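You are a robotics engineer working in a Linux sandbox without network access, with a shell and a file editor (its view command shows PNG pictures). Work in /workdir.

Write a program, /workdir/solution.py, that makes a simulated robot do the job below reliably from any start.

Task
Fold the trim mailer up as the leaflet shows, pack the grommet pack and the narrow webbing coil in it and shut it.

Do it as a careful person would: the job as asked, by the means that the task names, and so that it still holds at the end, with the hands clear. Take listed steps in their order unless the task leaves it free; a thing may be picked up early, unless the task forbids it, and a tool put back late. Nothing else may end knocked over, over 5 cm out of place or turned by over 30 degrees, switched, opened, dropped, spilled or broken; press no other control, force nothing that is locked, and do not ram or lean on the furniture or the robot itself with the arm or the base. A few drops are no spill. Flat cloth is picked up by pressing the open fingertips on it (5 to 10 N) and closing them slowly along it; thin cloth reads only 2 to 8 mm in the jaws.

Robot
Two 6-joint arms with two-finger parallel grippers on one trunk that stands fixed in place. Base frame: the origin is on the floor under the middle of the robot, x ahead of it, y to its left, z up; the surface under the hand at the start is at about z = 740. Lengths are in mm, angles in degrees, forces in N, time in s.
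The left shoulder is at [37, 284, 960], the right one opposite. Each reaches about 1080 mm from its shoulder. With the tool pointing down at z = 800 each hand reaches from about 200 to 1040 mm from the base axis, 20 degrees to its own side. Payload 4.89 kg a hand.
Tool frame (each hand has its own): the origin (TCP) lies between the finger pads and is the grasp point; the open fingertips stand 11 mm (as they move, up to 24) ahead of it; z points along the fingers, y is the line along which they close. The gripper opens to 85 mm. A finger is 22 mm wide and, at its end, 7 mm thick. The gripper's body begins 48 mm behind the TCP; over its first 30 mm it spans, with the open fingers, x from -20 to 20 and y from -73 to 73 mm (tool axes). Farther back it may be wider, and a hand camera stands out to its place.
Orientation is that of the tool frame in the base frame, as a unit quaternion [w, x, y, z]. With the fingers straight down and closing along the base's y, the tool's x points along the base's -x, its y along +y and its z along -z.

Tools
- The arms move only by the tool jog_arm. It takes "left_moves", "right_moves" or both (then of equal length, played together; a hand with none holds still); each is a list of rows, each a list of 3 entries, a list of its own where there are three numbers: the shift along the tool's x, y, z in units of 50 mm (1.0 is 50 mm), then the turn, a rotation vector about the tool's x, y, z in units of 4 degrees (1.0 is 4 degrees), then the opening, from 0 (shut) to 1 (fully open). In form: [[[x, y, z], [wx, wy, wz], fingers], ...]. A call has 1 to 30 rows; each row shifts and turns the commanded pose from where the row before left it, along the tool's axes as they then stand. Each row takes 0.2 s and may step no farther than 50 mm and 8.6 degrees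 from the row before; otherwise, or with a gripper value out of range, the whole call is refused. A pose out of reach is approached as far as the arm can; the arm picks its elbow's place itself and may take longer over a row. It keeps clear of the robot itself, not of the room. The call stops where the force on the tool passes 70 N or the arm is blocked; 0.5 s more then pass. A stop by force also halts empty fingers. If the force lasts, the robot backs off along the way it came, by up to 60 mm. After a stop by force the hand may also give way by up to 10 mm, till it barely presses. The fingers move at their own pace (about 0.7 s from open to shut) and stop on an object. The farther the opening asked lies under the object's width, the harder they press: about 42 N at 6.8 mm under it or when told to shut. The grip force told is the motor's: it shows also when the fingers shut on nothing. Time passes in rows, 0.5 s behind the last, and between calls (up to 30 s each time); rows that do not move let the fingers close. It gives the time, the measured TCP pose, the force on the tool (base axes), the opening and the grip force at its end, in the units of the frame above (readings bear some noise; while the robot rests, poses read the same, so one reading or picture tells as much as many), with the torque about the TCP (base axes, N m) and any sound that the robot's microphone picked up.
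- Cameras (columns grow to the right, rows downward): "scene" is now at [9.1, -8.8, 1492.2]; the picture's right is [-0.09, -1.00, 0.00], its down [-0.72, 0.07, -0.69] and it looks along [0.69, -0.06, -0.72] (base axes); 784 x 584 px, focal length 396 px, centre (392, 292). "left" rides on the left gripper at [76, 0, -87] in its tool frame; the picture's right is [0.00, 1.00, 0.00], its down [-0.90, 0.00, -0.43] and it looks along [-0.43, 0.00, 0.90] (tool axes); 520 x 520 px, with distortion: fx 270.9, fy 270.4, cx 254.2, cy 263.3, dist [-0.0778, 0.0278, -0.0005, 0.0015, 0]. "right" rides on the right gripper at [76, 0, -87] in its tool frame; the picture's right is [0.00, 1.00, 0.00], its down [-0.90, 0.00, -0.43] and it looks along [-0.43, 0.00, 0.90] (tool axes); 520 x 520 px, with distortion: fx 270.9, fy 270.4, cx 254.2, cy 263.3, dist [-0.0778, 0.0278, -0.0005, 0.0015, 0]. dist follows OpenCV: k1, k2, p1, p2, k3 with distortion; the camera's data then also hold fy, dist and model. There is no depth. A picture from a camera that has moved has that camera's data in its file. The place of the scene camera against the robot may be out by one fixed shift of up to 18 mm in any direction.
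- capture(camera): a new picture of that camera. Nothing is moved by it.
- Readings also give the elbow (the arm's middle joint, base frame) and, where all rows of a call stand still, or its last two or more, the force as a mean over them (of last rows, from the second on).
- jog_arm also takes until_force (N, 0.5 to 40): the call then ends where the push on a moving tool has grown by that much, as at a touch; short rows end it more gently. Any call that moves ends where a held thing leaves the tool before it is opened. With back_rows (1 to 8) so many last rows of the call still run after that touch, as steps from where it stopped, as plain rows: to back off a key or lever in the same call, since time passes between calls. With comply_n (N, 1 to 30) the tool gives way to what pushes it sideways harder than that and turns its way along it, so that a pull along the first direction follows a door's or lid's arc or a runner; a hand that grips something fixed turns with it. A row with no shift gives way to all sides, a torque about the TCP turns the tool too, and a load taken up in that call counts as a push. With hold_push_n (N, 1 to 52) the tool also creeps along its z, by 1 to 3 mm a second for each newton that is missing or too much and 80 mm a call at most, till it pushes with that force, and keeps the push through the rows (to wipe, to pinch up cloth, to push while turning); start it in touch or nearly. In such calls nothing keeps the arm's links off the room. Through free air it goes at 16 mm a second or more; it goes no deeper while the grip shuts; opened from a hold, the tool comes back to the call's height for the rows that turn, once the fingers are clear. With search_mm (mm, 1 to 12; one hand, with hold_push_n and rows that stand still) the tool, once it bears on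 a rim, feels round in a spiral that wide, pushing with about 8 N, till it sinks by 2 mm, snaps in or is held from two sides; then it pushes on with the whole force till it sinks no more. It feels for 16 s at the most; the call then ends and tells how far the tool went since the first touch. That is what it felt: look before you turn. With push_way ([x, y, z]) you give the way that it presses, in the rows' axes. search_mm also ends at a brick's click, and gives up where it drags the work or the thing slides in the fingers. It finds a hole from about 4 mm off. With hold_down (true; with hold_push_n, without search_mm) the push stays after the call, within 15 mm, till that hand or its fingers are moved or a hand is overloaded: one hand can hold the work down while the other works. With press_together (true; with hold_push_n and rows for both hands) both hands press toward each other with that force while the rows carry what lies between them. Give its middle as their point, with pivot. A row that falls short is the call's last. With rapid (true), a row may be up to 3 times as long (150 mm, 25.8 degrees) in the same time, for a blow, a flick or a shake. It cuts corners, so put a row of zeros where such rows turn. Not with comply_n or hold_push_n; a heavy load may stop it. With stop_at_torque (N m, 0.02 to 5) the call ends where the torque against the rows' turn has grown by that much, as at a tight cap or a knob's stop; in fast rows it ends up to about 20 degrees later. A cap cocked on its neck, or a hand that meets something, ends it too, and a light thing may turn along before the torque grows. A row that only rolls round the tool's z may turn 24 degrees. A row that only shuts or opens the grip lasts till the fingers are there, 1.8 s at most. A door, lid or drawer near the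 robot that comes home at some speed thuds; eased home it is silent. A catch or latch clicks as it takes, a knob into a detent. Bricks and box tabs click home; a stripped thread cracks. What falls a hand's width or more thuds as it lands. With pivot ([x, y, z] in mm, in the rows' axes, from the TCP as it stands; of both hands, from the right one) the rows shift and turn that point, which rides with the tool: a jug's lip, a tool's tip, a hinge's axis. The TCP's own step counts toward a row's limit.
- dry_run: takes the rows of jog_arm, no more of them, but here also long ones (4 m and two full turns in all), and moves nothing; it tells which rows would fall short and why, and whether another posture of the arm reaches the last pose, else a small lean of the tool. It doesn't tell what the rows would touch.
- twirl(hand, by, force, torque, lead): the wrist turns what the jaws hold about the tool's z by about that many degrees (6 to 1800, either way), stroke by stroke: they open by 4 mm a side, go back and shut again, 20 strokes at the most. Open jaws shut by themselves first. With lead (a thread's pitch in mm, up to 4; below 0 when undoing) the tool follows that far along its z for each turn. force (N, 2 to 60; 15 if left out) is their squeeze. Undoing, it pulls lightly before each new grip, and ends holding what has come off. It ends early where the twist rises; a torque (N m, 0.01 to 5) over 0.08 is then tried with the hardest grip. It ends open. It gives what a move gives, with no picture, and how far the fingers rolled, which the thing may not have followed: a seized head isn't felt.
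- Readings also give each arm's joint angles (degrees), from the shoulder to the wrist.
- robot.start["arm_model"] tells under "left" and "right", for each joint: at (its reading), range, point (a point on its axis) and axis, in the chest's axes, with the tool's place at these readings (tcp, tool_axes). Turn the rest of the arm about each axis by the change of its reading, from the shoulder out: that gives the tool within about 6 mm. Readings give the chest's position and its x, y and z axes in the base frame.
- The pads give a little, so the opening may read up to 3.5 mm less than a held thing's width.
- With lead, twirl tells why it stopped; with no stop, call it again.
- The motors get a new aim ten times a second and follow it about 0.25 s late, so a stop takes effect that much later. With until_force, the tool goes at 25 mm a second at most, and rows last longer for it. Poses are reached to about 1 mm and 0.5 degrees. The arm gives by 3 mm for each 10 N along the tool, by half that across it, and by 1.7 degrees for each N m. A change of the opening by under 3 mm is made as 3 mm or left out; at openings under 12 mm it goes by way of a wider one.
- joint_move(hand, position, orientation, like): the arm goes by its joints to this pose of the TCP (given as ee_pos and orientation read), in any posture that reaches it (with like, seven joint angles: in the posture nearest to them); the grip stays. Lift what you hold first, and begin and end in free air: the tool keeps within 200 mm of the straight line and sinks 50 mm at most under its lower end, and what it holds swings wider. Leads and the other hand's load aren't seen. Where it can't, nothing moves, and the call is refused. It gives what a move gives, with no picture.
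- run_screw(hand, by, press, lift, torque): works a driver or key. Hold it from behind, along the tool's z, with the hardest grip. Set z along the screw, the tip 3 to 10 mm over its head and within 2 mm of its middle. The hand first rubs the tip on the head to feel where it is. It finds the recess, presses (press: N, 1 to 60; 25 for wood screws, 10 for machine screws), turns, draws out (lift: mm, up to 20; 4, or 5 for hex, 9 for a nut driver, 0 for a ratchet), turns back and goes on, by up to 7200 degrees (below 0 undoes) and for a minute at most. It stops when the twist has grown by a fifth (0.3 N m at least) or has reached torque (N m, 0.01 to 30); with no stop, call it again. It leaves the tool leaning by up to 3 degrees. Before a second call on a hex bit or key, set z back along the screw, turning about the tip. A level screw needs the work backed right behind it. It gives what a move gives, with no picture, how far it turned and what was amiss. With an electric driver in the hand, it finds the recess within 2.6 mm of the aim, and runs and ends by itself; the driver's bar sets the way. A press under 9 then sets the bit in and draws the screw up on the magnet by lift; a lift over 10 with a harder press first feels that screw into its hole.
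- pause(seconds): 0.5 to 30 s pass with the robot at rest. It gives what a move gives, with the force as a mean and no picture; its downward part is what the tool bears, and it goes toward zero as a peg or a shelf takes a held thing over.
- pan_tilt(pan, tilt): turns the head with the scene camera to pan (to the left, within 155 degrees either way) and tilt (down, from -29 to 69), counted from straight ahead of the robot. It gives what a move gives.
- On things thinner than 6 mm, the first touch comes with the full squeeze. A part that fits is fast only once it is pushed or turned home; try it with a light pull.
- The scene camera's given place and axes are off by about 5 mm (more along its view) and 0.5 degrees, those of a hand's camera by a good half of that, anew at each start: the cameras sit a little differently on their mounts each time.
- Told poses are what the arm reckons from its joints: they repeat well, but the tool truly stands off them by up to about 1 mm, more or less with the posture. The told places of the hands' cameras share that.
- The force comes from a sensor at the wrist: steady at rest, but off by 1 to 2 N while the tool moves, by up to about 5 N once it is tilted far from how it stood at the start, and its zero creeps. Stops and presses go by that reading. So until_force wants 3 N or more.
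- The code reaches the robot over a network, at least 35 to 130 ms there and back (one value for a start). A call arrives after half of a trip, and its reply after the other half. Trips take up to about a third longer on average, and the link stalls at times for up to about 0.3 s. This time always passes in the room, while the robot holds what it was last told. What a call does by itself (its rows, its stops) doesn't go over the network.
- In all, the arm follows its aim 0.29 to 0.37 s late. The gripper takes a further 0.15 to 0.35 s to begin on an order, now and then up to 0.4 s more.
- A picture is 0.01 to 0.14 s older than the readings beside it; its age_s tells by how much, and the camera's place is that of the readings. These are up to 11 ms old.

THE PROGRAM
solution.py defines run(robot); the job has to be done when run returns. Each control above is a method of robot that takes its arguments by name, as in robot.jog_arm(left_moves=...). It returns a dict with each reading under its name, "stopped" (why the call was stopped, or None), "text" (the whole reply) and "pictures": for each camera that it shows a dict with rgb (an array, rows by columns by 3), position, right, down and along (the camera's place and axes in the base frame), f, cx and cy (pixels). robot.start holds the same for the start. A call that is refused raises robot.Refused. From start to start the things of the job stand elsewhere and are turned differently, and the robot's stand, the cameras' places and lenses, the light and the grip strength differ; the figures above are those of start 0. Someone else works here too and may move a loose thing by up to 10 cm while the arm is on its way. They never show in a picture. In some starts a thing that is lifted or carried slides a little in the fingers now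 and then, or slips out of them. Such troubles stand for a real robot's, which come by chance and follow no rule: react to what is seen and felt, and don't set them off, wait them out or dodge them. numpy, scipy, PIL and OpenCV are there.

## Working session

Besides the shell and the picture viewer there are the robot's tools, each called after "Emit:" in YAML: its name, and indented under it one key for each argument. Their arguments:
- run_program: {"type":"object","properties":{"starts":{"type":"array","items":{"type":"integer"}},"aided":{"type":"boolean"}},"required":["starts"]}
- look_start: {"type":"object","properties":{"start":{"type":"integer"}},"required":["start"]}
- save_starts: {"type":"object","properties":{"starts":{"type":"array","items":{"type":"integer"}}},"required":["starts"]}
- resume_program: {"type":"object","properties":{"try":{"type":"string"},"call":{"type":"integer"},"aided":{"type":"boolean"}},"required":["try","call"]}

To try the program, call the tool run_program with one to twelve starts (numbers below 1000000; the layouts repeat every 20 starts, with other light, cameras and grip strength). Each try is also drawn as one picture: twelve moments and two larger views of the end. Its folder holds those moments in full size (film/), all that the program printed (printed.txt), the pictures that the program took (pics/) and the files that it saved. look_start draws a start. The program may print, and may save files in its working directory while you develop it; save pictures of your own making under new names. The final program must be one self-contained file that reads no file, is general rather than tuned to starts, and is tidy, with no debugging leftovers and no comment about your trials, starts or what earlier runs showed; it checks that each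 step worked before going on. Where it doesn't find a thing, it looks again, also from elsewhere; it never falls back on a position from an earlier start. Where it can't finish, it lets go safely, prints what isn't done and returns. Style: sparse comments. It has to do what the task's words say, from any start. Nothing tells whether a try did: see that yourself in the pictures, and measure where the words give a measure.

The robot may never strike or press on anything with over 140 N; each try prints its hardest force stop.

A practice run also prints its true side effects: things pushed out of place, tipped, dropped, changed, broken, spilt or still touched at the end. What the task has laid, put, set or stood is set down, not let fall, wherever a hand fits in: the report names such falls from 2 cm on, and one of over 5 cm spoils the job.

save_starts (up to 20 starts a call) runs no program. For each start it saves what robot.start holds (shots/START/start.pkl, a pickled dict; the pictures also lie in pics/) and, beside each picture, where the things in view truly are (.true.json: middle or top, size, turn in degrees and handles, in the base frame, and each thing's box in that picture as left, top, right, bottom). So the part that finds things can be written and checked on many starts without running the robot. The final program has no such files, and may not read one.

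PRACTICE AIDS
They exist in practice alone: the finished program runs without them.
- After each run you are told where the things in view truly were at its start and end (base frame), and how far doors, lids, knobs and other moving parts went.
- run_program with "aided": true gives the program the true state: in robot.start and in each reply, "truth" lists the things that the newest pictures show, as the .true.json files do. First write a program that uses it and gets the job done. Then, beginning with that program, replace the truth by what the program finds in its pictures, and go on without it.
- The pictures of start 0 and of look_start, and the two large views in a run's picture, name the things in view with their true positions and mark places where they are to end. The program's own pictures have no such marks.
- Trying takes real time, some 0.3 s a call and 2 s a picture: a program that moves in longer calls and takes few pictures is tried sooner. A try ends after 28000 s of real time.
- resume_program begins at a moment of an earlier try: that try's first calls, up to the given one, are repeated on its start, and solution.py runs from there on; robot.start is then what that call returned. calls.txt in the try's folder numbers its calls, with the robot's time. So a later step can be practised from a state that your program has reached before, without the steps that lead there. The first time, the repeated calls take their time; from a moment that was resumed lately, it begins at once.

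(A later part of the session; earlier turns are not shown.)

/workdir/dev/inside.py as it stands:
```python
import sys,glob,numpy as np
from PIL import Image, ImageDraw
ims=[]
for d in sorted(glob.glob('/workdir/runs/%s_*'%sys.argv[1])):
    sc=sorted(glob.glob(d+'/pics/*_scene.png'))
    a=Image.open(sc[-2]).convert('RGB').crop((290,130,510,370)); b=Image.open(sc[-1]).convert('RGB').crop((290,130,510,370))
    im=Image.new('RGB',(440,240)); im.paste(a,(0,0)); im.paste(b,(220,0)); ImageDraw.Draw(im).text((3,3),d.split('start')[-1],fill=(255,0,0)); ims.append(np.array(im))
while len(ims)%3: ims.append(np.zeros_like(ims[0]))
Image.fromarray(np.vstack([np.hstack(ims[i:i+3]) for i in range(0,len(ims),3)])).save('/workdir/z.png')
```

Emit:
run_program:
  starts: [4010,4011,4012,4013,4014,4015,4016,4017,4018,4019]

```text
start 4010: the program ran to its end; ended at 528 s after 294 calls; force stops 0; side effects: none; picture: runs/088_start4010/film.png
truly, at the start (base frame, mm): trim mailer middle [726.0, 7.0, 741.0], turned -100.0 degrees; grommet pack middle [918.0, -275.0, 748.0], turned -109.0 degrees; trim mailer inside top [730.0, 6.0, 743.0], turned -100.0 degrees; narrow webbing coil middle [861.0, 225.0, 748.0], turned -125.0 degrees; trim mailer left front ear middle [662.0, 134.0, 741.0], turned to -0.0 degrees (shut 90.0, open 0.0); trim mailer left inner wall middle [757.0, 191.0, 741.0], turned to 0.0 degrees (shut 90.0, open 0.0); trim mailer left wall top middle [752.0, 159.0, 741.0], turned to 0.0 degrees (shut 90.0, open 0.0); trim mailer left outer wall middle [746.0, 128.0, 741.0], turned to -0.0 degrees (shut 90.0, open 0.0); trim mailer front wall middle [642.0, 21.0, 741.0], turned to 0.0 degrees (shut 90.0, open 0.0); trim mailer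 left back ear middle [828.0, 106.0, 741.0], turned to 0.0 degrees (shut 90.0, open 0.0)
truly, at the end (base frame, mm): trim mailer middle [658.0, 11.0, 741.0], turned -89.0 degrees; trim mailer left wall top middle [657.0, 101.0, 800.0], turned to 90.3 degrees (shut 90.0, open 0.0); trim mailer right wall top middle [659.0, -79.0, 799.0], turned to 91.6 degrees (shut 90.0, open 0.0); trim mailer right outer wall middle [659.0, -82.0, 771.0], turned to 89.5 degrees (shut 90.0, open 0.0); trim mailer left outer wall middle [657.0, 105.0, 771.0], turned to 89.5 degrees (shut 90.0, open 0.0); trim mailer right lid wing middle [658.0, -71.0, 778.0], turned to 88.9 degrees (shut 90.0, open 0.0); trim mailer left lid wing middle [656.0, 94.0, 778.0], turned to 88.9 degrees (shut 90.0, open 0.0); trim mailer right inner wall middle [659.0, -75.0, 771.0], turned to 87.7 degrees (shut 90.0, open 0.0); trim mailer left inner wall middle [657.0, 98.0, 771.0], turned to 89.0 degrees (shut 90.0, open 0.0); trim mailer lid middle [658.0, 11.0, 799.0], turned to 89.3 degrees (shut 90.0, open 0.0); trim mailer tuck flap middle [604.0, 11.0, 773.0], turned to 90.3 degrees (shut 90.0, open 0.0); trim mailer front wall middle [601.0, 11.0, 770.0], turned to 89.2 degrees (shut 90.0, open 0.0); trim mailer back wall middle [713.0, 12.0, 771.0], turned to 91.2 degrees (shut 90.0, open 0.0)
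truly, parts that move: trim mailer left front ear turns from 90 (shut) to 0 (open) degrees: -0 at the start, -10.1 to 159 on the way, 89.5 at the end; trim mailer left inner wall turns from 90 (shut) to 0 (open) degrees: 0 at the start, 0 to 111 on the way, 89 at the end; trim mailer left wall top turns from 90 (shut) to 0 (open) degrees: 0 at the start, 0 to 92 on the way, 90.3 at the end; trim mailer left outer wall turns from 90 (shut) to 0 (open) degrees: -0 at the start, -0 to 90.6 on the way, 89.5 at the end; trim mailer front wall turns from 90 (shut) to 0 (open) degrees: 0 at the start, -2.9 to 139.7 on the way, 89.2 at the end; trim mailer left back ear turns from 90 (shut) to 0 (open) degrees: 0 at the start, -0.8 to 156.9 on the way, 89.5 at the end; trim mailer right wall top turns from 90 (shut) to 0 (open) degrees: 0 at the start, 0 to 99.2 on the way, 91.6 at the end; trim mailer right outer wall turns from 90 (shut) to 0 (open) degrees: -0 at the start, -0 to 90.5 on the way, 89.5 at the end

start 4011: the program ran to its end; ended at 535 s after 301 calls; force stops 0; side effects: none; picture: runs/088_start4011/film.png
truly, at the start (base frame, mm): trim mailer middle [736.0, 57.0, 741.0], turned -89.0 degrees; grommet pack middle [856.0, -204.0, 748.0], turned -73.0 degrees; trim mailer inside top [740.0, 57.0, 743.0], turned -89.0 degrees; narrow webbing coil middle [979.0, 309.0, 748.0], turned 103.0 degrees; trim mailer left front ear middle [650.0, 170.0, 741.0], turned to -0.0 degrees (shut 90.0, open 0.0); trim mailer right front ear middle [653.0, -59.0, 741.0], turned to -0.0 degrees (shut 90.0, open 0.0); trim mailer right inner wall middle [738.0, -130.0, 741.0], turned to 0.0 degrees (shut 90.0, open 0.0); trim mailer right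 wall top middle [738.0, -98.0, 741.0], turned to 0.0 degrees (shut 90.0, open 0.0); trim mailer left inner wall middle [733.0, 244.0, 741.0], turned to 0.0 degrees (shut 90.0, open 0.0); trim mailer right outer wall middle [738.0, -66.0, 741.0], turned to -0.0 degrees (shut 90.0, open 0.0); trim mailer left wall top middle [734.0, 212.0, 741.0], turned to 0.0 degrees (shut 90.0, open 0.0); trim mailer left outer wall middle [734.0, 179.0, 741.0], turned to -0.0 degrees (shut 90.0, open 0.0); trim mailer front wall middle [651.0, 56.0, 741.0], turned to 0.0 degrees (shut 90.0, open 0.0); trim mailer right back ear middle [822.0, -57.0, 741.0], turned to 0.0 degrees (shut 90.0, open 0.0); trim mailer left back ear middle [818.0, 173.0, 741.0], turned to 0.0 degrees (shut 90.0, open 0.0)
truly, at the end (base frame, mm): trim mailer middle [658.0, 2.0, 741.0], turned -87.0 degrees; trim mailer right wall top middle [662.0, -88.0, 799.0], turned to 92.1 degrees (shut 90.0, open 0.0); trim mailer left wall top middle [653.0, 92.0, 799.0], turned to 91.8 degrees (shut 90.0, open 0.0); trim mailer right outer wall middle [662.0, -92.0, 771.0], turned to 89.5 degrees (shut 90.0, open 0.0); trim mailer left outer wall middle [653.0, 95.0, 771.0], turned to 89.5 degrees (shut 90.0, open 0.0); trim mailer right lid wing middle [661.0, -81.0, 778.0], turned to 88.8 degrees (shut 90.0, open 0.0); trim mailer right inner wall middle [662.0, -85.0, 771.0], turned to 87.2 degrees (shut 90.0, open 0.0); trim mailer left lid wing middle [652.0, 84.0, 778.0], turned to 88.8 degrees (shut 90.0, open 0.0); trim mailer left inner wall middle [653.0, 88.0, 771.0], turned to 87.5 degrees (shut 90.0, open 0.0); trim mailer lid middle [658.0, 2.0, 800.0], turned to 88.5 degrees (shut 90.0, open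 0.0); trim mailer tuck flap middle [604.0, -1.0, 774.0], turned to 91.1 degrees (shut 90.0, open 0.0); trim mailer front wall middle [601.0, -1.0, 770.0], turned to 89.1 degrees (shut 90.0, open 0.0); trim mailer back wall middle [713.0, 5.0, 771.0], turned to 91.2 degrees (shut 90.0, open 0.0)
truly, parts that move: trim mailer left front ear turns from 90 (shut) to 0 (open) degrees: -0 at the start, -11 to 159.3 on the way, 89.5 at the end; trim mailer right front ear turns from 90 (shut) to 0 (open) degrees: -0 at the start, -11 to 159.2 on the way, 89.5 at the end; trim mailer right inner wall turns from 90 (shut) to 0 (open) degrees: 0 at the start, 0 to 109.2 on the way, 87.2 at the end; trim mailer right wall top turns from 90 (shut) to 0 (open) degrees: 0 at the start, 0 to 99.4 on the way, 92.1 at the end; trim mailer left inner wall turns from 90 (shut) to 0 (open) degrees: 0 at the start, 0 to 109.5 on the way, 87.5 at the end; trim mailer right outer wall turns from 90 (shut) to 0 (open) degrees: -0 at the start, -0 to 90.5 on the way, 89.5 at the end; trim mailer left wall top turns from 90 (shut) to 0 (open) degrees: 0 at the start, 0 to 93.6 on the way, 91.8 at the end; trim mailer left outer wall turns from 90 (shut) to 0 (open) degrees: -0 at the start, -0 to 90.6 on the way, 89.5 at the end

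start 4012: the program ran to its end; ended at 529 s after 308 calls; force stops 0; side effects: none; picture: runs/088_start4012/film.png
truly, at the start (base frame, mm): trim mailer middle [722.0, -8.0, 741.0], turned -57.0 degrees; grommet pack middle [784.0, -384.0, 748.0], turned 83.0 degrees; trim mailer inside top [725.0, -6.0, 743.0], turned -57.0 degrees; narrow webbing coil middle [818.0, 298.0, 748.0], turned -154.0 degrees; trim mailer left inner wall middle [619.0, 148.0, 741.0], turned to 0.0 degrees (shut 90.0, open 0.0); trim mailer left wall top middle [637.0, 121.0, 741.0], turned to 0.0 degrees (shut 90.0, open 0.0); trim mailer left front ear middle [589.0, 42.0, 741.0], turned to -0.0 degrees (shut 90.0, open 0.0); trim mailer left outer wall middle [655.0, 94.0, 741.0], turned to -0.0 degrees (shut 90.0, open 0.0); trim mailer left back ear middle [729.0, 134.0, 741.0], turned to 0.0 degrees (shut 90.0, open 0.0); trim mailer front wall middle [651.0, -55.0, 741.0], turned to 0.0 degrees (shut 90.0, open 0.0); trim mailer left lid wing middle [807.0, 172.0, 741.0], turned to 0.0 degrees (shut 90.0, open 0.0); trim mailer right front ear middle [715.0, -150.0, 741.0], turned to -0.0 degrees (shut 90.0, open 0.0); trim mailer back wall middle [794.0, 40.0, 741.0], turned to -0.0 degrees (shut 90.0, open 0.0); trim mailer right inner wall middle [825.0, -163.0, 741.0], turned to 0.0 degrees (shut 90.0, open 0.0); trim mailer right wall top middle [807.0, -137.0, 741.0], turned to 0.0 degrees (shut 90.0, open 0.0); trim mailer right outer wall middle [790.0, -110.0, 741.0], turned to -0.0 degrees (shut 90.0, open 0.0)
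truly, at the end (base frame, mm): trim mailer middle [654.0, -2.0, 741.0], turned -88.0 degrees; trim mailer right wall top middle [657.0, -92.0, 799.0], turned to 92.3 degrees (shut 90.0, open 0.0); trim mailer left wall top middle [652.0, 88.0, 799.0], turned to 91.2 degrees (shut 90.0, open 0.0); trim mailer right outer wall middle [657.0, -96.0, 771.0], turned to 89.5 degrees (shut 90.0, open 0.0); trim mailer left outer wall middle [652.0, 91.0, 771.0], turned to 89.5 degrees (shut 90.0, open 0.0); trim mailer right lid wing middle [657.0, -84.0, 777.0], turned to 89.1 degrees (shut 90.0, open 0.0); trim mailer right inner wall middle [657.0, -88.0, 771.0], turned to 87.0 degrees (shut 90.0, open 0.0); trim mailer left lid wing middle [652.0, 80.0, 777.0], turned to 88.9 degrees (shut 90.0, open 0.0); trim mailer left inner wall middle [652.0, 84.0, 771.0], turned to 88.1 degrees (shut 90.0, open 0.0); trim mailer lid middle [655.0, -2.0, 798.0], turned to 89.9 degrees (shut 90.0, open 0.0); trim mailer tuck flap middle [601.0, -4.0, 772.0], turned to 89.7 degrees (shut 90.0, open 0.0); trim mailer front wall middle [598.0, -4.0, 770.0], turned to 89.2 degrees (shut 90.0, open 0.0); trim mailer back wall middle [710.0, -1.0, 771.0], turned to 91.2 degrees (shut 90.0, open 0.0)
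truly, parts that move: trim mailer left inner wall turns from 90 (shut) to 0 (open) degrees: 0 at the start, 0 to 108.8 on the way, 88.1 at the end; trim mailer left wall top turns from 90 (shut) to 0 (open) degrees: 0 at the start, 0 to 93.2 on the way, 91.2 at the end; trim mailer left front ear turns from 90 (shut) to 0 (open) degrees: -0 at the start, -7.3 to 158.6 on the way, 89.5 at the end; trim mailer left outer wall turns from 90 (shut) to 0 (open) degrees: -0 at the start, -0 to 90.7 on the way, 89.5 at the end; trim mailer left back ear turns from 90 (shut) to 0 (open) degrees: 0 at the start, -0.9 to 155.8 on the way, 89.5 at the end; trim mailer front wall turns from 90 (shut) to 0 (open) degrees: 0 at the start, -3 to 138.3 on the way, 89.2 at the end; trim mailer left lid wing turns from 90 (shut) to 0 (open) degrees: 0 at the start, 0 to 153.1 on the way, 88.9 at the end; trim mailer right front ear turns from 90 (shut) to 0 (open) degrees: -0 at the start, -7.3 to 158.6 on the way, 89.5 at the end

start 4013: the program ran to its end; ended at 601 s after 349 calls; force stops 0; side effects: none; picture: runs/088_start4013/film.png
truly, at the start (base frame, mm): trim mailer middle [699.0, -1.0, 741.0], turned -63.0 degrees; grommet pack middle [839.0, -225.0, 748.0], turned 83.0 degrees; trim mailer inside top [702.0, 1.0, 743.0], turned -63.0 degrees; narrow webbing coil middle [708.0, 278.0, 748.0], turned -68.0 degrees; trim mailer left inner wall middle [614.0, 165.0, 741.0], turned to 0.0 degrees (shut 90.0, open 0.0); trim mailer left wall top middle [629.0, 137.0, 741.0], turned to 0.0 degrees (shut 90.0, open 0.0); trim mailer left outer wall middle [643.0, 108.0, 741.0], turned to -0.0 degrees (shut 90.0, open 0.0); trim mailer left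 front ear middle [572.0, 63.0, 741.0], turned to -0.0 degrees (shut 90.0, open 0.0); trim mailer left back ear middle [722.0, 140.0, 741.0], turned to 0.0 degrees (shut 90.0, open 0.0); trim mailer left lid wing middle [804.0, 168.0, 741.0], turned to 0.0 degrees (shut 90.0, open 0.0)
truly, at the end (base frame, mm): trim mailer middle [655.0, 1.0, 741.0], turned -88.0 degrees; trim mailer right wall top middle [658.0, -89.0, 799.0], turned to 91.9 degrees (shut 90.0, open 0.0); trim mailer left wall top middle [652.0, 92.0, 799.0], turned to 91.7 degrees (shut 90.0, open 0.0); trim mailer right outer wall middle [658.0, -92.0, 771.0], turned to 89.5 degrees (shut 90.0, open 0.0); trim mailer left outer wall middle [652.0, 95.0, 771.0], turned to 89.5 degrees (shut 90.0, open 0.0); trim mailer right lid wing middle [658.0, -81.0, 778.0], turned to 88.9 degrees (shut 90.0, open 0.0); trim mailer right inner wall middle [658.0, -85.0, 771.0], turned to 87.4 degrees (shut 90.0, open 0.0); trim mailer left lid wing middle [652.0, 84.0, 778.0], turned to 88.9 degrees (shut 90.0, open 0.0); trim mailer left inner wall middle [652.0, 88.0, 771.0], turned to 87.6 degrees (shut 90.0, open 0.0); trim mailer lid middle [655.0, 1.0, 799.0], turned to 89.6 degrees (shut 90.0, open 0.0); trim mailer tuck flap middle [601.0, -1.0, 773.0], turned to 90.0 degrees (shut 90.0, open 0.0); trim mailer front wall middle [598.0, -1.0, 770.0], turned to 89.2 degrees (shut 90.0, open 0.0); trim mailer back wall middle [711.0, 4.0, 771.0], turned to 91.1 degrees (shut 90.0, open 0.0)
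truly, parts that move: trim mailer left inner wall turns from 90 (shut) to 0 (open) degrees: 0 at the start, 0 to 109.4 on the way, 87.6 at the end; trim mailer left wall top turns from 90 (shut) to 0 (open) degrees: 0 at the start, 0 to 93.4 on the way, 91.7 at the end; trim mailer left outer wall turns from 90 (shut) to 0 (open) degrees: -0 at the start, -0 to 90.7 on the way, 89.5 at the end; trim mailer left front ear turns from 90 (shut) to 0 (open) degrees: -0 at the start, -10.6 to 160 on the way, 89.5 at the end; trim mailer left back ear turns from 90 (shut) to 0 (open) degrees: 0 at the start, -0.8 to 156.5 on the way, 89.5 at the end; trim mailer left lid wing turns from 90 (shut) to 0 (open) degrees: 0 at the start, 0 to 152.8 on the way, 88.9 at the end; trim mailer right outer wall turns from 90 (shut) to 0 (open) degrees: -0 at the start, -0 to 90.5 on the way, 89.5 at the end; trim mailer right wall top turns from 90 (shut) to 0 (open) degrees: 0 at the start, 0 to 99.4 on the way, 91.9 at the end
The grommet pack slipped out of the fingers.

start 4014: the program ran to its end; ended at 574 s after 316 calls; force stops 0; side effects: none; picture: runs/088_start4014/film.png
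truly, at the start (base frame, mm): trim mailer middle [727.0, -114.0, 741.0], turned -76.0 degrees; grommet pack middle [850.0, -407.0, 748.0], turned 66.0 degrees; trim mailer inside top [731.0, -113.0, 743.0], turned -76.0 degrees; narrow webbing coil middle [818.0, 207.0, 748.0], turned 129.0 degrees; trim mailer left inner wall middle [682.0, 67.0, 741.0], turned to 0.0 degrees (shut 90.0, open 0.0); trim mailer left front ear middle [618.0, -23.0, 741.0], turned to -0.0 degrees (shut 90.0, open 0.0); trim mailer left wall top middle [690.0, 36.0, 741.0], turned to 0.0 degrees (shut 90.0, open 0.0); trim mailer left outer wall middle [698.0, 5.0, 741.0], turned to -0.0 degrees (shut 90.0, open 0.0); trim mailer right front ear middle [673.0, -246.0, 741.0], turned to -0.0 degrees (shut 90.0, open 0.0); trim mailer left back ear middle [781.0, 18.0, 741.0], turned to 0.0 degrees (shut 90.0, open 0.0); trim mailer right inner wall middle [772.0, -295.0, 741.0], turned to 0.0 degrees (shut 90.0, open 0.0); trim mailer right wall top middle [765.0, -264.0, 741.0], turned to 0.0 degrees (shut 90.0, open 0.0); trim mailer front wall middle [645.0, -134.0, 741.0], turned to 0.0 degrees (shut 90.0, open 0.0); trim mailer right outer wall middle [757.0, -233.0, 741.0], turned to -0.0 degrees (shut 90.0, open 0.0); trim mailer left lid wing middle [868.0, 27.0, 741.0], turned to 0.0 degrees (shut 90.0, open 0.0); trim mailer back wall middle [811.0, -93.0, 741.0], turned to -0.0 degrees (shut 90.0, open 0.0)
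truly, at the end (base frame, mm): trim mailer middle [656.0, -6.0, 741.0], turned -89.0 degrees; trim mailer right wall top middle [658.0, -96.0, 799.0], turned to 91.7 degrees (shut 90.0, open 0.0); trim mailer left wall top middle [654.0, 85.0, 799.0], turned to 92.0 degrees (shut 90.0, open 0.0); trim mailer right outer wall middle [658.0, -99.0, 771.0], turned to 89.5 degrees (shut 90.0, open 0.0); trim mailer left outer wall middle [654.0, 88.0, 771.0], turned to 89.5 degrees (shut 90.0, open 0.0); trim mailer right lid wing middle [657.0, -88.0, 777.0], turned to 88.9 degrees (shut 90.0, open 0.0); trim mailer right inner wall middle [658.0, -92.0, 771.0], turned to 87.6 degrees (shut 90.0, open 0.0); trim mailer left lid wing middle [654.0, 77.0, 777.0], turned to 88.9 degrees (shut 90.0, open 0.0); trim mailer left inner wall middle [654.0, 81.0, 771.0], turned to 87.3 degrees (shut 90.0, open 0.0); trim mailer lid middle [656.0, -6.0, 799.0], turned to 89.6 degrees (shut 90.0, open 0.0); trim mailer tuck flap middle [602.0, -7.0, 772.0], turned to 90.0 degrees (shut 90.0, open 0.0); trim mailer front wall middle [599.0, -7.0, 770.0], turned to 89.2 degrees (shut 90.0, open 0.0); trim mailer back wall middle [712.0, -4.0, 771.0], turned to 91.2 degrees (shut 90.0, open 0.0)
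truly, parts that move: trim mailer left inner wall turns from 90 (shut) to 0 (open) degrees: 0 at the start, 0 to 110 on the way, 87.3 at the end; trim mailer left front ear turns from 90 (shut) to 0 (open) degrees: -0 at the start, -7.9 to 158.7 on the way, 89.5 at the end; trim mailer left wall top turns from 90 (shut) to 0 (open) degrees: 0 at the start, 0 to 94 on the way, 92 at the end; trim mailer left outer wall turns from 90 (shut) to 0 (open) degrees: -0 at the start, -0 to 90.7 on the way, 89.5 at the end; trim mailer right front ear turns from 90 (shut) to 0 (open) degrees: -0 at the start, -7.9 to 158.9 on the way, 89.5 at the end; trim mailer left back ear turns from 90 (shut) to 0 (open) degrees: 0 at the start, -0.9 to 157.5 on the way, 89.5 at the end; trim mailer right inner wall turns from 90 (shut) to 0 (open) degrees: 0 at the start, 0 to 109.8 on the way, 87.6 at the end; trim mailer right wall top turns from 90 (shut) to 0 (open) degrees: 0 at the start, 0 to 99.4 on the way, 91.7 at the end

start 4015: the program ran to its end; ended at 569 s after 330 calls; force stops 0; side effects: none; picture: runs/088_start4015/film.png
truly, at the start (base frame, mm): trim mailer middle [809.0, -31.0, 741.0], turned 98.0 degrees; grommet pack middle [773.0, -347.0, 748.0], turned -116.0 degrees; trim mailer inside top [805.0, -32.0, 743.0], turned 98.0 degrees; narrow webbing coil middle [906.0, 212.0, 748.0], turned 126.0 degrees; trim mailer left lid wing middle [654.0, -156.0, 741.0], turned to 0.0 degrees (shut 90.0, open 0.0); trim mailer tuck flap middle [562.0, -65.0, 741.0], turned to -0.0 degrees (shut 90.0, open 0.0); trim mailer left back ear middle [741.0, -156.0, 741.0], turned to 0.0 degrees (shut 90.0, open 0.0); trim mailer lid middle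 [641.0, -54.0, 741.0], turned to -0.0 degrees (shut 90.0, open 0.0); trim mailer right inner wall middle [784.0, 154.0, 741.0], turned to 0.0 degrees (shut 90.0, open 0.0); trim mailer right wall top middle [788.0, 122.0, 741.0], turned to 0.0 degrees (shut 90.0, open 0.0); trim mailer back wall middle [724.0, -43.0, 741.0], turned to -0.0 degrees (shut 90.0, open 0.0); trim mailer left inner wall middle [834.0, -216.0, 741.0], turned to 0.0 degrees (shut 90.0, open 0.0); trim mailer left wall top middle [830.0, -185.0, 741.0], turned to 0.0 degrees (shut 90.0, open 0.0); trim mailer left outer wall middle [825.0, -153.0, 741.0], turned to -0.0 degrees (shut 90.0, open 0.0); trim mailer right back ear middle [710.0, 71.0, 741.0], turned to 0.0 degrees (shut 90.0, open 0.0); trim mailer right outer wall middle [793.0, 90.0, 741.0], turned to -0.0 degrees (shut 90.0, open 0.0)
truly, at the end (base frame, mm): trim mailer right wall top middle [657.0, -87.0, 799.0], turned to 91.6 degrees (shut 90.0, open 0.0); trim mailer left wall top middle [655.0, 93.0, 799.0], turned to 92.3 degrees (shut 90.0, open 0.0); trim mailer right outer wall middle [657.0, -91.0, 771.0], turned to 89.5 degrees (shut 90.0, open 0.0); trim mailer left outer wall middle [655.0, 96.0, 771.0], turned to 89.5 degrees (shut 90.0, open 0.0); trim mailer right lid wing middle [657.0, -79.0, 777.0], turned to 88.9 degrees (shut 90.0, open 0.0); trim mailer left lid wing middle [655.0, 85.0, 777.0], turned to 88.9 degrees (shut 90.0, open 0.0); trim mailer right inner wall middle [657.0, -83.0, 771.0], turned to 87.7 degrees (shut 90.0, open 0.0); trim mailer left inner wall middle [655.0, 89.0, 771.0], turned to 87.0 degrees (shut 90.0, open 0.0); trim mailer lid middle [656.0, 3.0, 798.0], turned to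 90.5 degrees (shut 90.0, open 0.0); trim mailer tuck flap middle [602.0, 2.0, 771.0], turned to 89.0 degrees (shut 90.0, open 0.0); trim mailer front wall middle [599.0, 2.0, 770.0], turned to 89.2 degrees (shut 90.0, open 0.0); trim mailer back wall middle [712.0, 4.0, 771.0], turned to 91.2 degrees (shut 90.0, open 0.0)
truly, parts that move: trim mailer left lid wing turns from 90 (shut) to 0 (open) degrees: 0 at the start, 0 to 153.3 on the way, 88.9 at the end; trim mailer tuck flap turns from 90 (shut) to 0 (open) degrees: -0 at the start, -0.6 to 120.1 on the way, 89 at the end; trim mailer left back ear turns from 90 (shut) to 0 (open) degrees: 0 at the start, -0.9 to 156.5 on the way, 89.5 at the end; trim mailer lid turns from 90 (shut) to 0 (open) degrees: -0 at the start, -3.5 to 90.5 on the way, 90.5 at the end; trim mailer right inner wall turns from 90 (shut) to 0 (open) degrees: 0 at the start, 0 to 109.1 on the way, 87.7 at the end; trim mailer right wall top turns from 90 (shut) to 0 (open) degrees: 0 at the start, 0 to 99.2 on the way, 91.6 at the end; trim mailer back wall turns from 90 (shut) to 0 (open) degrees: -0 at the start, -0.2 to 141.6 on the way, 91.2 at the end; trim mailer left inner wall turns from 90 (shut) to 0 (open) degrees: 0 at the start, 0 to 109.9 on the way, 87 at the end
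The grommet pack is 79 mm from where it was seen before.

start 4016: the program ran to its end; ended at 519 s after 314 calls; force stops 0; side effects: none; picture: runs/088_start4016/film.png
truly, at the start (base frame, mm): trim mailer middle [715.0, 60.0, 741.0], turned -92.0 degrees; grommet pack middle [916.0, -247.0, 748.0], turned 18.0 degrees; trim mailer inside top [719.0, 60.0, 743.0], turned -92.0 degrees; narrow webbing coil middle [916.0, 291.0, 748.0], turned 93.0 degrees; trim mailer right inner wall middle [708.0, -127.0, 741.0], turned to 0.0 degrees (shut 90.0, open 0.0); trim mailer right wall top middle [709.0, -95.0, 741.0], turned to 0.0 degrees (shut 90.0, open 0.0); trim mailer right outer wall middle [710.0, -62.0, 741.0], turned to -0.0 degrees (shut 90.0, open 0.0); trim mailer right front ear middle [627.0, -52.0, 741.0], turned to -0.0 degrees (shut 90.0, open 0.0); trim mailer right back ear middle [795.0, -58.0, 741.0], turned to 0.0 degrees (shut 90.0, open 0.0); trim mailer right lid wing middle [881.0, -50.0, 741.0], turned to 0.0 degrees (shut 90.0, open 0.0); trim mailer front wall middle [630.0, 63.0, 741.0], turned to 0.0 degrees (shut 90.0, open 0.0); trim mailer back wall middle [801.0, 57.0, 741.0], turned to -0.0 degrees (shut 90.0, open 0.0)
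truly, at the end (base frame, mm): trim mailer middle [658.0, 11.0, 741.0], turned -92.0 degrees; trim mailer left wall top middle [661.0, 102.0, 799.0], turned to 92.2 degrees (shut 90.0, open 0.0); trim mailer right wall top middle [655.0, -79.0, 799.0], turned to 91.7 degrees (shut 90.0, open 0.0); trim mailer left outer wall middle [661.0, 105.0, 771.0], turned to 89.5 degrees (shut 90.0, open 0.0); trim mailer right outer wall middle [655.0, -82.0, 771.0], turned to 89.5 degrees (shut 90.0, open 0.0); trim mailer left lid wing middle [661.0, 94.0, 777.0], turned to 88.9 degrees (shut 90.0, open 0.0); trim mailer left inner wall middle [661.0, 98.0, 771.0], turned to 87.1 degrees (shut 90.0, open 0.0); trim mailer right lid wing middle [655.0, -71.0, 777.0], turned to 88.9 degrees (shut 90.0, open 0.0); trim mailer right inner wall middle [655.0, -75.0, 771.0], turned to 87.6 degrees (shut 90.0, open 0.0); trim mailer lid middle [658.0, 11.0, 798.0], turned to 90.3 degrees (shut 90.0, open 0.0); trim mailer tuck flap middle [604.0, 13.0, 771.0], turned to 89.3 degrees (shut 90.0, open 0.0); trim mailer front wall middle [601.0, 13.0, 770.0], turned to 89.3 degrees (shut 90.0, open 0.0); trim mailer back wall middle [714.0, 9.0, 771.0], turned to 91.0 degrees (shut 90.0, open 0.0)
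truly, parts that move: trim mailer right inner wall turns from 90 (shut) to 0 (open) degrees: 0 at the start, 0 to 109.5 on the way, 87.6 at the end; trim mailer right wall top turns from 90 (shut) to 0 (open) degrees: 0 at the start, 0 to 98.5 on the way, 91.7 at the end; trim mailer right outer wall turns from 90 (shut) to 0 (open) degrees: -0 at the start, -0 to 90.4 on the way, 89.5 at the end; trim mailer right front ear turns from 90 (shut) to 0 (open) degrees: -0 at the start, -11.1 to 156.6 on the way, 89.5 at the end; trim mailer right back ear turns from 90 (shut) to 0 (open) degrees: 0 at the start, -12.4 to 154.2 on the way, 89.5 at the end; trim mailer right lid wing turns from 90 (shut) to 0 (open) degrees: 0 at the start, 0 to 151.2 on the way, 88.9 at the end; trim mailer front wall turns from 90 (shut) to 0 (open) degrees: 0 at the start, -3 to 140.1 on the way, 89.3 at the end; trim mailer back wall turns from 90 (shut) to 0 (open) degrees: -0 at the start, -0.2 to 141.3 on the way, 91 at the end

start 4017: the program ran to its end; ended at 574 s after 326 calls; force stops 0; side effects: none; picture: runs/088_start4017/film.png
truly, at the start (base frame, mm): trim mailer middle [768.0, 76.0, 741.0], turned 153.0 degrees; grommet pack middle [940.0, -302.0, 748.0], turned 87.0 degrees; trim mailer inside top [766.0, 72.0, 743.0], turned 153.0 degrees; narrow webbing coil middle [829.0, 324.0, 748.0], turned -113.0 degrees; trim mailer right front ear middle [704.0, 202.0, 741.0], turned to -0.0 degrees (shut 90.0, open 0.0); trim mailer right inner wall middle [602.0, 160.0, 741.0], turned to 0.0 degrees (shut 90.0, open 0.0); trim mailer right wall top middle [630.0, 145.0, 741.0], turned to 0.0 degrees (shut 90.0, open 0.0); trim mailer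 right outer wall middle [659.0, 131.0, 741.0], turned to -0.0 degrees (shut 90.0, open 0.0); trim mailer front wall middle [807.0, 152.0, 741.0], turned to 0.0 degrees (shut 90.0, open 0.0); trim mailer right back ear middle [628.0, 52.0, 741.0], turned to 0.0 degrees (shut 90.0, open 0.0); trim mailer back wall middle [729.0, -1.0, 741.0], turned to -0.0 degrees (shut 90.0, open 0.0); trim mailer left front ear middle [909.0, 99.0, 741.0], turned to -0.0 degrees (shut 90.0, open 0.0); trim mailer right lid wing middle [599.0, -30.0, 741.0], turned to 0.0 degrees (shut 90.0, open 0.0); trim mailer left outer wall middle [877.0, 20.0, 741.0], turned to -0.0 degrees (shut 90.0, open 0.0); trim mailer lid middle [692.0, -76.0, 741.0], turned to -0.0 degrees (shut 90.0, open 0.0)
truly, at the end (base frame, mm): trim mailer middle [658.0, -1.0, 741.0], turned -89.0 degrees; trim mailer right wall top middle [659.0, -91.0, 799.0], turned to 92.1 degrees (shut 90.0, open 0.0); trim mailer left wall top middle [657.0, 89.0, 799.0], turned to 91.7 degrees (shut 90.0, open 0.0); trim mailer right outer wall middle [659.0, -94.0, 771.0], turned to 89.5 degrees (shut 90.0, open 0.0); trim mailer left outer wall middle [657.0, 93.0, 771.0], turned to 89.5 degrees (shut 90.0, open 0.0); trim mailer right lid wing middle [658.0, -83.0, 777.0], turned to 89.8 degrees (shut 90.0, open 0.0); trim mailer left lid wing middle [657.0, 82.0, 777.0], turned to 88.9 degrees (shut 90.0, open 0.0); trim mailer right inner wall middle [659.0, -87.0, 771.0], turned to 87.2 degrees (shut 90.0, open 0.0); trim mailer left inner wall middle [657.0, 86.0, 771.0], turned to 87.6 degrees (shut 90.0, open 0.0); trim mailer lid middle [658.0, -1.0, 798.0], turned to 90.2 degrees (shut 90.0, open 0.0);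 trim mailer tuck flap middle [604.0, -1.0, 771.0], turned to 89.4 degrees (shut 90.0, open 0.0); trim mailer front wall middle [601.0, -1.0, 770.0], turned to 89.2 degrees (shut 90.0, open 0.0); trim mailer back wall middle [714.0, 0.0, 771.0], turned to 91.2 degrees (shut 90.0, open 0.0)
truly, parts that move: trim mailer right front ear turns from 90 (shut) to 0 (open) degrees: -0 at the start, -12.4 to 157 on the way, 89.5 at the end; trim mailer right inner wall turns from 90 (shut) to 0 (open) degrees: 0 at the start, 0 to 109 on the way, 87.2 at the end; trim mailer right wall top turns from 90 (shut) to 0 (open) degrees: 0 at the start, 0 to 99.4 on the way, 92.1 at the end; trim mailer right outer wall turns from 90 (shut) to 0 (open) degrees: -0 at the start, -0 to 90.4 on the way, 89.5 at the end; trim mailer front wall turns from 90 (shut) to 0 (open) degrees: 0 at the start, -2.8 to 140.8 on the way, 89.2 at the end; trim mailer right back ear turns from 90 (shut) to 0 (open) degrees: 0 at the start, -12.3 to 154.9 on the way, 89.5 at the end; trim mailer back wall turns from 90 (shut) to 0 (open) degrees: -0 at the start, -0.1 to 141.4 on the way, 91.2 at the end; trim mailer left front ear turns from 90 (shut) to 0 (open) degrees: -0 at the start, -12.4 to 157.6 on the way, 89.5 at the end

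start 4018: the program ran to its end; ended at 630 s after 351 calls; force stops 0; side effects: none; picture: runs/088_start4018/film.png
truly, at the start (base frame, mm): trim mailer middle [781.0, 3.0, 741.0], turned 156.0 degrees; grommet pack middle [931.0, -197.0, 748.0], turned -61.0 degrees; trim mailer inside top [779.0, -1.0, 743.0], turned 156.0 degrees; narrow webbing coil middle [926.0, 150.0, 748.0], turned -36.0 degrees; trim mailer tuck flap middle [681.0, -226.0, 741.0], turned to -0.0 degrees (shut 90.0, open 0.0); trim mailer lid middle [713.0, -152.0, 741.0], turned to -0.0 degrees (shut 90.0, open 0.0); trim mailer right lid wing middle [618.0, -112.0, 741.0], turned to 0.0 degrees (shut 90.0, open 0.0); trim mailer right front ear middle [709.0, 126.0, 741.0], turned to -0.0 degrees (shut 90.0, open 0.0); trim mailer left lid wing middle [807.0, -194.0, 741.0], turned to 0.0 degrees (shut 90.0, open 0.0); trim mailer right inner wall middle [610.0, 78.0, 741.0], turned to 0.0 degrees (shut 90.0, open 0.0); trim mailer right wall top middle [639.0, 65.0, 741.0], turned to 0.0 degrees (shut 90.0, open 0.0); trim mailer back wall middle [746.0, -76.0, 741.0], turned to -0.0 degrees (shut 90.0, open 0.0); trim mailer right outer wall middle [668.0, 52.0, 741.0], turned to -0.0 degrees (shut 90.0, open 0.0); trim mailer right back ear middle [642.0, -28.0, 741.0], turned to 0.0 degrees (shut 90.0, open 0.0); trim mailer front wall middle [815.0, 81.0, 741.0], turned to 0.0 degrees (shut 90.0, open 0.0); trim mailer left back ear middle [852.0, -120.0, 741.0], turned to 0.0 degrees (shut 90.0, open 0.0)
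truly, at the end (base frame, mm): trim mailer middle [657.0, 5.0, 741.0], turned -91.0 degrees; trim mailer left wall top middle [659.0, 95.0, 799.0], turned to 90.5 degrees (shut 90.0, open 0.0); trim mailer right wall top middle [656.0, -85.0, 799.0], turned to 91.9 degrees (shut 90.0, open 0.0); trim mailer left outer wall middle [659.0, 99.0, 771.0], turned to 89.5 degrees (shut 90.0, open 0.0); trim mailer right outer wall middle [656.0, -88.0, 771.0], turned to 89.5 degrees (shut 90.0, open 0.0); trim mailer left lid wing middle [659.0, 88.0, 777.0], turned to 88.9 degrees (shut 90.0, open 0.0); trim mailer right lid wing middle [656.0, -77.0, 777.0], turned to 89.2 degrees (shut 90.0, open 0.0); trim mailer left inner wall middle [659.0, 92.0, 771.0], turned to 88.8 degrees (shut 90.0, open 0.0); trim mailer right inner wall middle [656.0, -81.0, 771.0], turned to 87.4 degrees (shut 90.0, open 0.0); trim mailer lid middle [658.0, 5.0, 799.0], turned to 89.8 degrees (shut 90.0, open 0.0); trim mailer tuck flap middle [604.0, 6.0, 772.0], turned to 89.8 degrees (shut 90.0, open 0.0); trim mailer front wall middle [601.0, 6.0, 770.0], turned to 89.2 degrees (shut 90.0, open 0.0); trim mailer back wall middle [713.0, 4.0, 771.0], turned to 91.2 degrees (shut 90.0, open 0.0)
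truly, parts that move: trim mailer tuck flap turns from 90 (shut) to 0 (open) degrees: -0 at the start, -0.6 to 119 on the way, 89.8 at the end; trim mailer lid turns from 90 (shut) to 0 (open) degrees: -0 at the start, -3.4 to 89.8 on the way, 89.8 at the end; trim mailer right lid wing turns from 90 (shut) to 0 (open) degrees: 0 at the start, 0 to 156.3 on the way, 89.2 at the end; trim mailer right front ear turns from 90 (shut) to 0 (open) degrees: -0 at the start, -9.2 to 154.9 on the way, 89.5 at the end; trim mailer left lid wing turns from 90 (shut) to 0 (open) degrees: 0 at the start, 0 to 151.7 on the way, 88.9 at the end; trim mailer right inner wall turns from 90 (shut) to 0 (open) degrees: 0 at the start, 0 to 110.2 on the way, 87.4 at the end; trim mailer right wall top turns from 90 (shut) to 0 (open) degrees: 0 at the start, 0 to 98.7 on the way, 91.9 at the end; trim mailer back wall turns from 90 (shut) to 0 (open) degrees: -0 at the start, -0.2 to 140.7 on the way, 91.2 at the end

start 4019: the program ran to its end; ended at 578 s after 341 calls; force stops 0; side effects: none; picture: runs/088_start4019/film.png
truly, at the start (base frame, mm): trim mailer middle [763.0, -52.0, 741.0], turned 34.0 degrees; grommet pack middle [852.0, -241.0, 748.0], turned 45.0 degrees; trim mailer inside top [761.0, -49.0, 743.0], turned 34.0 degrees; narrow webbing coil middle [667.0, 276.0, 748.0], turned 125.0 degrees; trim mailer tuck flap middle [624.0, 155.0, 741.0], turned to -0.0 degrees (shut 90.0, open 0.0); trim mailer lid middle [669.0, 89.0, 741.0], turned to -0.0 degrees (shut 90.0, open 0.0); trim mailer right lid wing middle [754.0, 147.0, 741.0], turned to 0.0 degrees (shut 90.0, open 0.0); trim mailer left lid wing middle [583.0, 32.0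, 741.0], turned to 0.0 degrees (shut 90.0, open 0.0); trim mailer back wall middle [716.0, 19.0, 741.0], turned to -0.0 degrees (shut 90.0, open 0.0); trim mailer right back ear middle [812.0, 82.0, 741.0], turned to 0.0 degrees (shut 90.0, open 0.0); trim mailer left back ear middle [621.0, -46.0, 741.0], turned to 0.0 degrees (shut 90.0, open 0.0); trim mailer left inner wall middle [609.0, -156.0, 741.0], turned to 0.0 degrees (shut 90.0, open 0.0); trim mailer left wall top middle [635.0, -138.0, 741.0], turned to 0.0 degrees (shut 90.0, open 0.0); trim mailer right outer wall middle [865.0, 17.0, 741.0], turned to -0.0 degrees (shut 90.0, open 0.0); trim mailer left outer wall middle [662.0, -120.0, 741.0], turned to -0.0 degrees (shut 90.0, open 0.0); trim mailer right wall top middle [892.0, 35.0, 741.0], turned to 0.0 degrees (shut 90.0, open 0.0)
truly, at the end (base frame, mm): trim mailer middle [658.0, 0.0, 741.0], turned -89.0 degrees; trim mailer left wall top middle [655.0, 91.0, 799.0], turned to 91.3 degrees (shut 90.0, open 0.0); trim mailer right wall top middle [660.0, -90.0, 799.0], turned to 91.8 degrees (shut 90.0, open 0.0); trim mailer left outer wall middle [655.0, 94.0, 771.0], turned to 89.5 degrees (shut 90.0, open 0.0); trim mailer right outer wall middle [660.0, -93.0, 771.0], turned to 89.5 degrees (shut 90.0, open 0.0); trim mailer left lid wing middle [655.0, 83.0, 778.0], turned to 88.9 degrees (shut 90.0, open 0.0); trim mailer right lid wing middle [659.0, -82.0, 778.0], turned to 88.9 degrees (shut 90.0, open 0.0); trim mailer left inner wall middle [655.0, 87.0, 771.0], turned to 88.0 degrees (shut 90.0, open 0.0); trim mailer right inner wall middle [660.0, -86.0, 771.0], turned to 87.4 degrees (shut 90.0, open 0.0); trim mailer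 lid middle [658.0, 0.0, 799.0], turned to 89.1 degrees (shut 90.0, open 0.0); trim mailer tuck flap middle [604.0, -1.0, 773.0], turned to 90.5 degrees (shut 90.0, open 0.0); trim mailer front wall middle [601.0, -1.0, 770.0], turned to 89.2 degrees (shut 90.0, open 0.0); trim mailer back wall middle [713.0, 2.0, 771.0], turned to 91.2 degrees (shut 90.0, open 0.0)
truly, parts that move: trim mailer tuck flap turns from 90 (shut) to 0 (open) degrees: -0 at the start, -0.9 to 121.4 on the way, 90.5 at the end; trim mailer lid turns from 90 (shut) to 0 (open) degrees: -0 at the start, -3.1 to 89.1 on the way, 89.1 at the end; trim mailer right lid wing turns from 90 (shut) to 0 (open) degrees: 0 at the start, 0 to 153.6 on the way, 88.9 at the end; trim mailer left lid wing turns from 90 (shut) to 0 (open) degrees: 0 at the start, 0 to 155.3 on the way, 88.9 at the end; trim mailer back wall turns from 90 (shut) to 0 (open) degrees: -0 at the start, -0.1 to 141.4 on the way, 91.2 at the end; trim mailer right back ear turns from 90 (shut) to 0 (open) degrees: 0 at the start, -12.7 to 155.2 on the way, 89.5 at the end; trim mailer left back ear turns from 90 (shut) to 0 (open) degrees: 0 at the start, -0.8 to 157.8 on the way, 89.5 at the end; trim mailer left inner wall turns from 90 (shut) to 0 (open) degrees: 0 at the start, -2.1 to 111.3 on the way, 88 at the end
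```

```bash
cd /workdir && cmp solution.py dev/cand_087.py && python3 dev/inside.py 088; for d in runs/088_*; do echo "$d: $(cat $d/printed.txt | tr '\n' '|')"; done
```

```text
runs/088_start4010: 
runs/088_start4011: 
runs/088_start4012: 
runs/088_start4013: The grommet pack slipped out of the fingers.|
runs/088_start4014: 
runs/088_start4015: The grommet pack is 79 mm from where it was seen before.|
runs/088_start4016: 
runs/088_start4017: 
runs/088_start4018: 
runs/088_start4019: 
```

View /workdir/z.png

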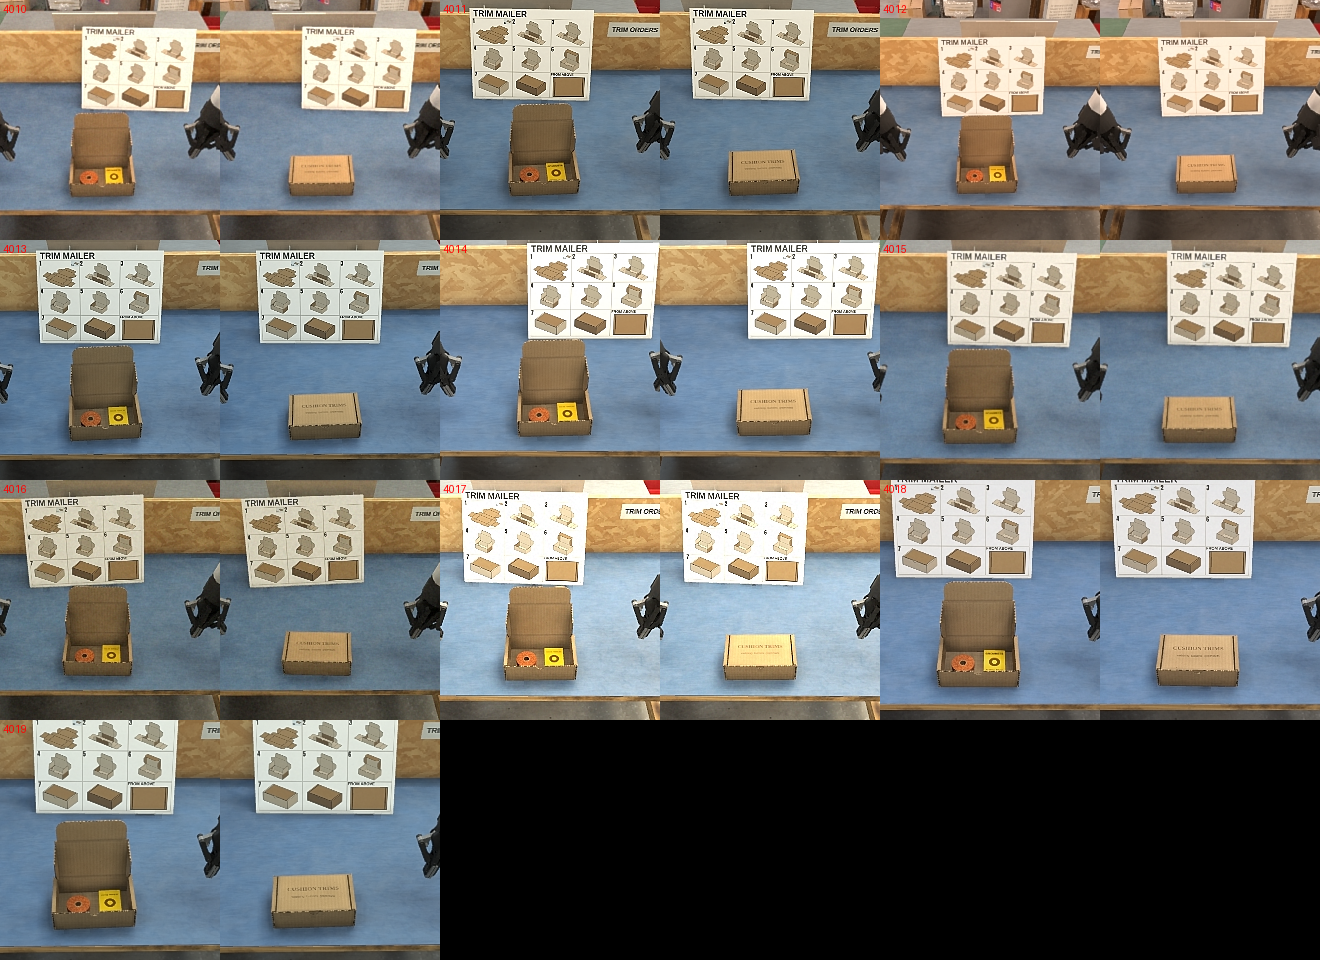

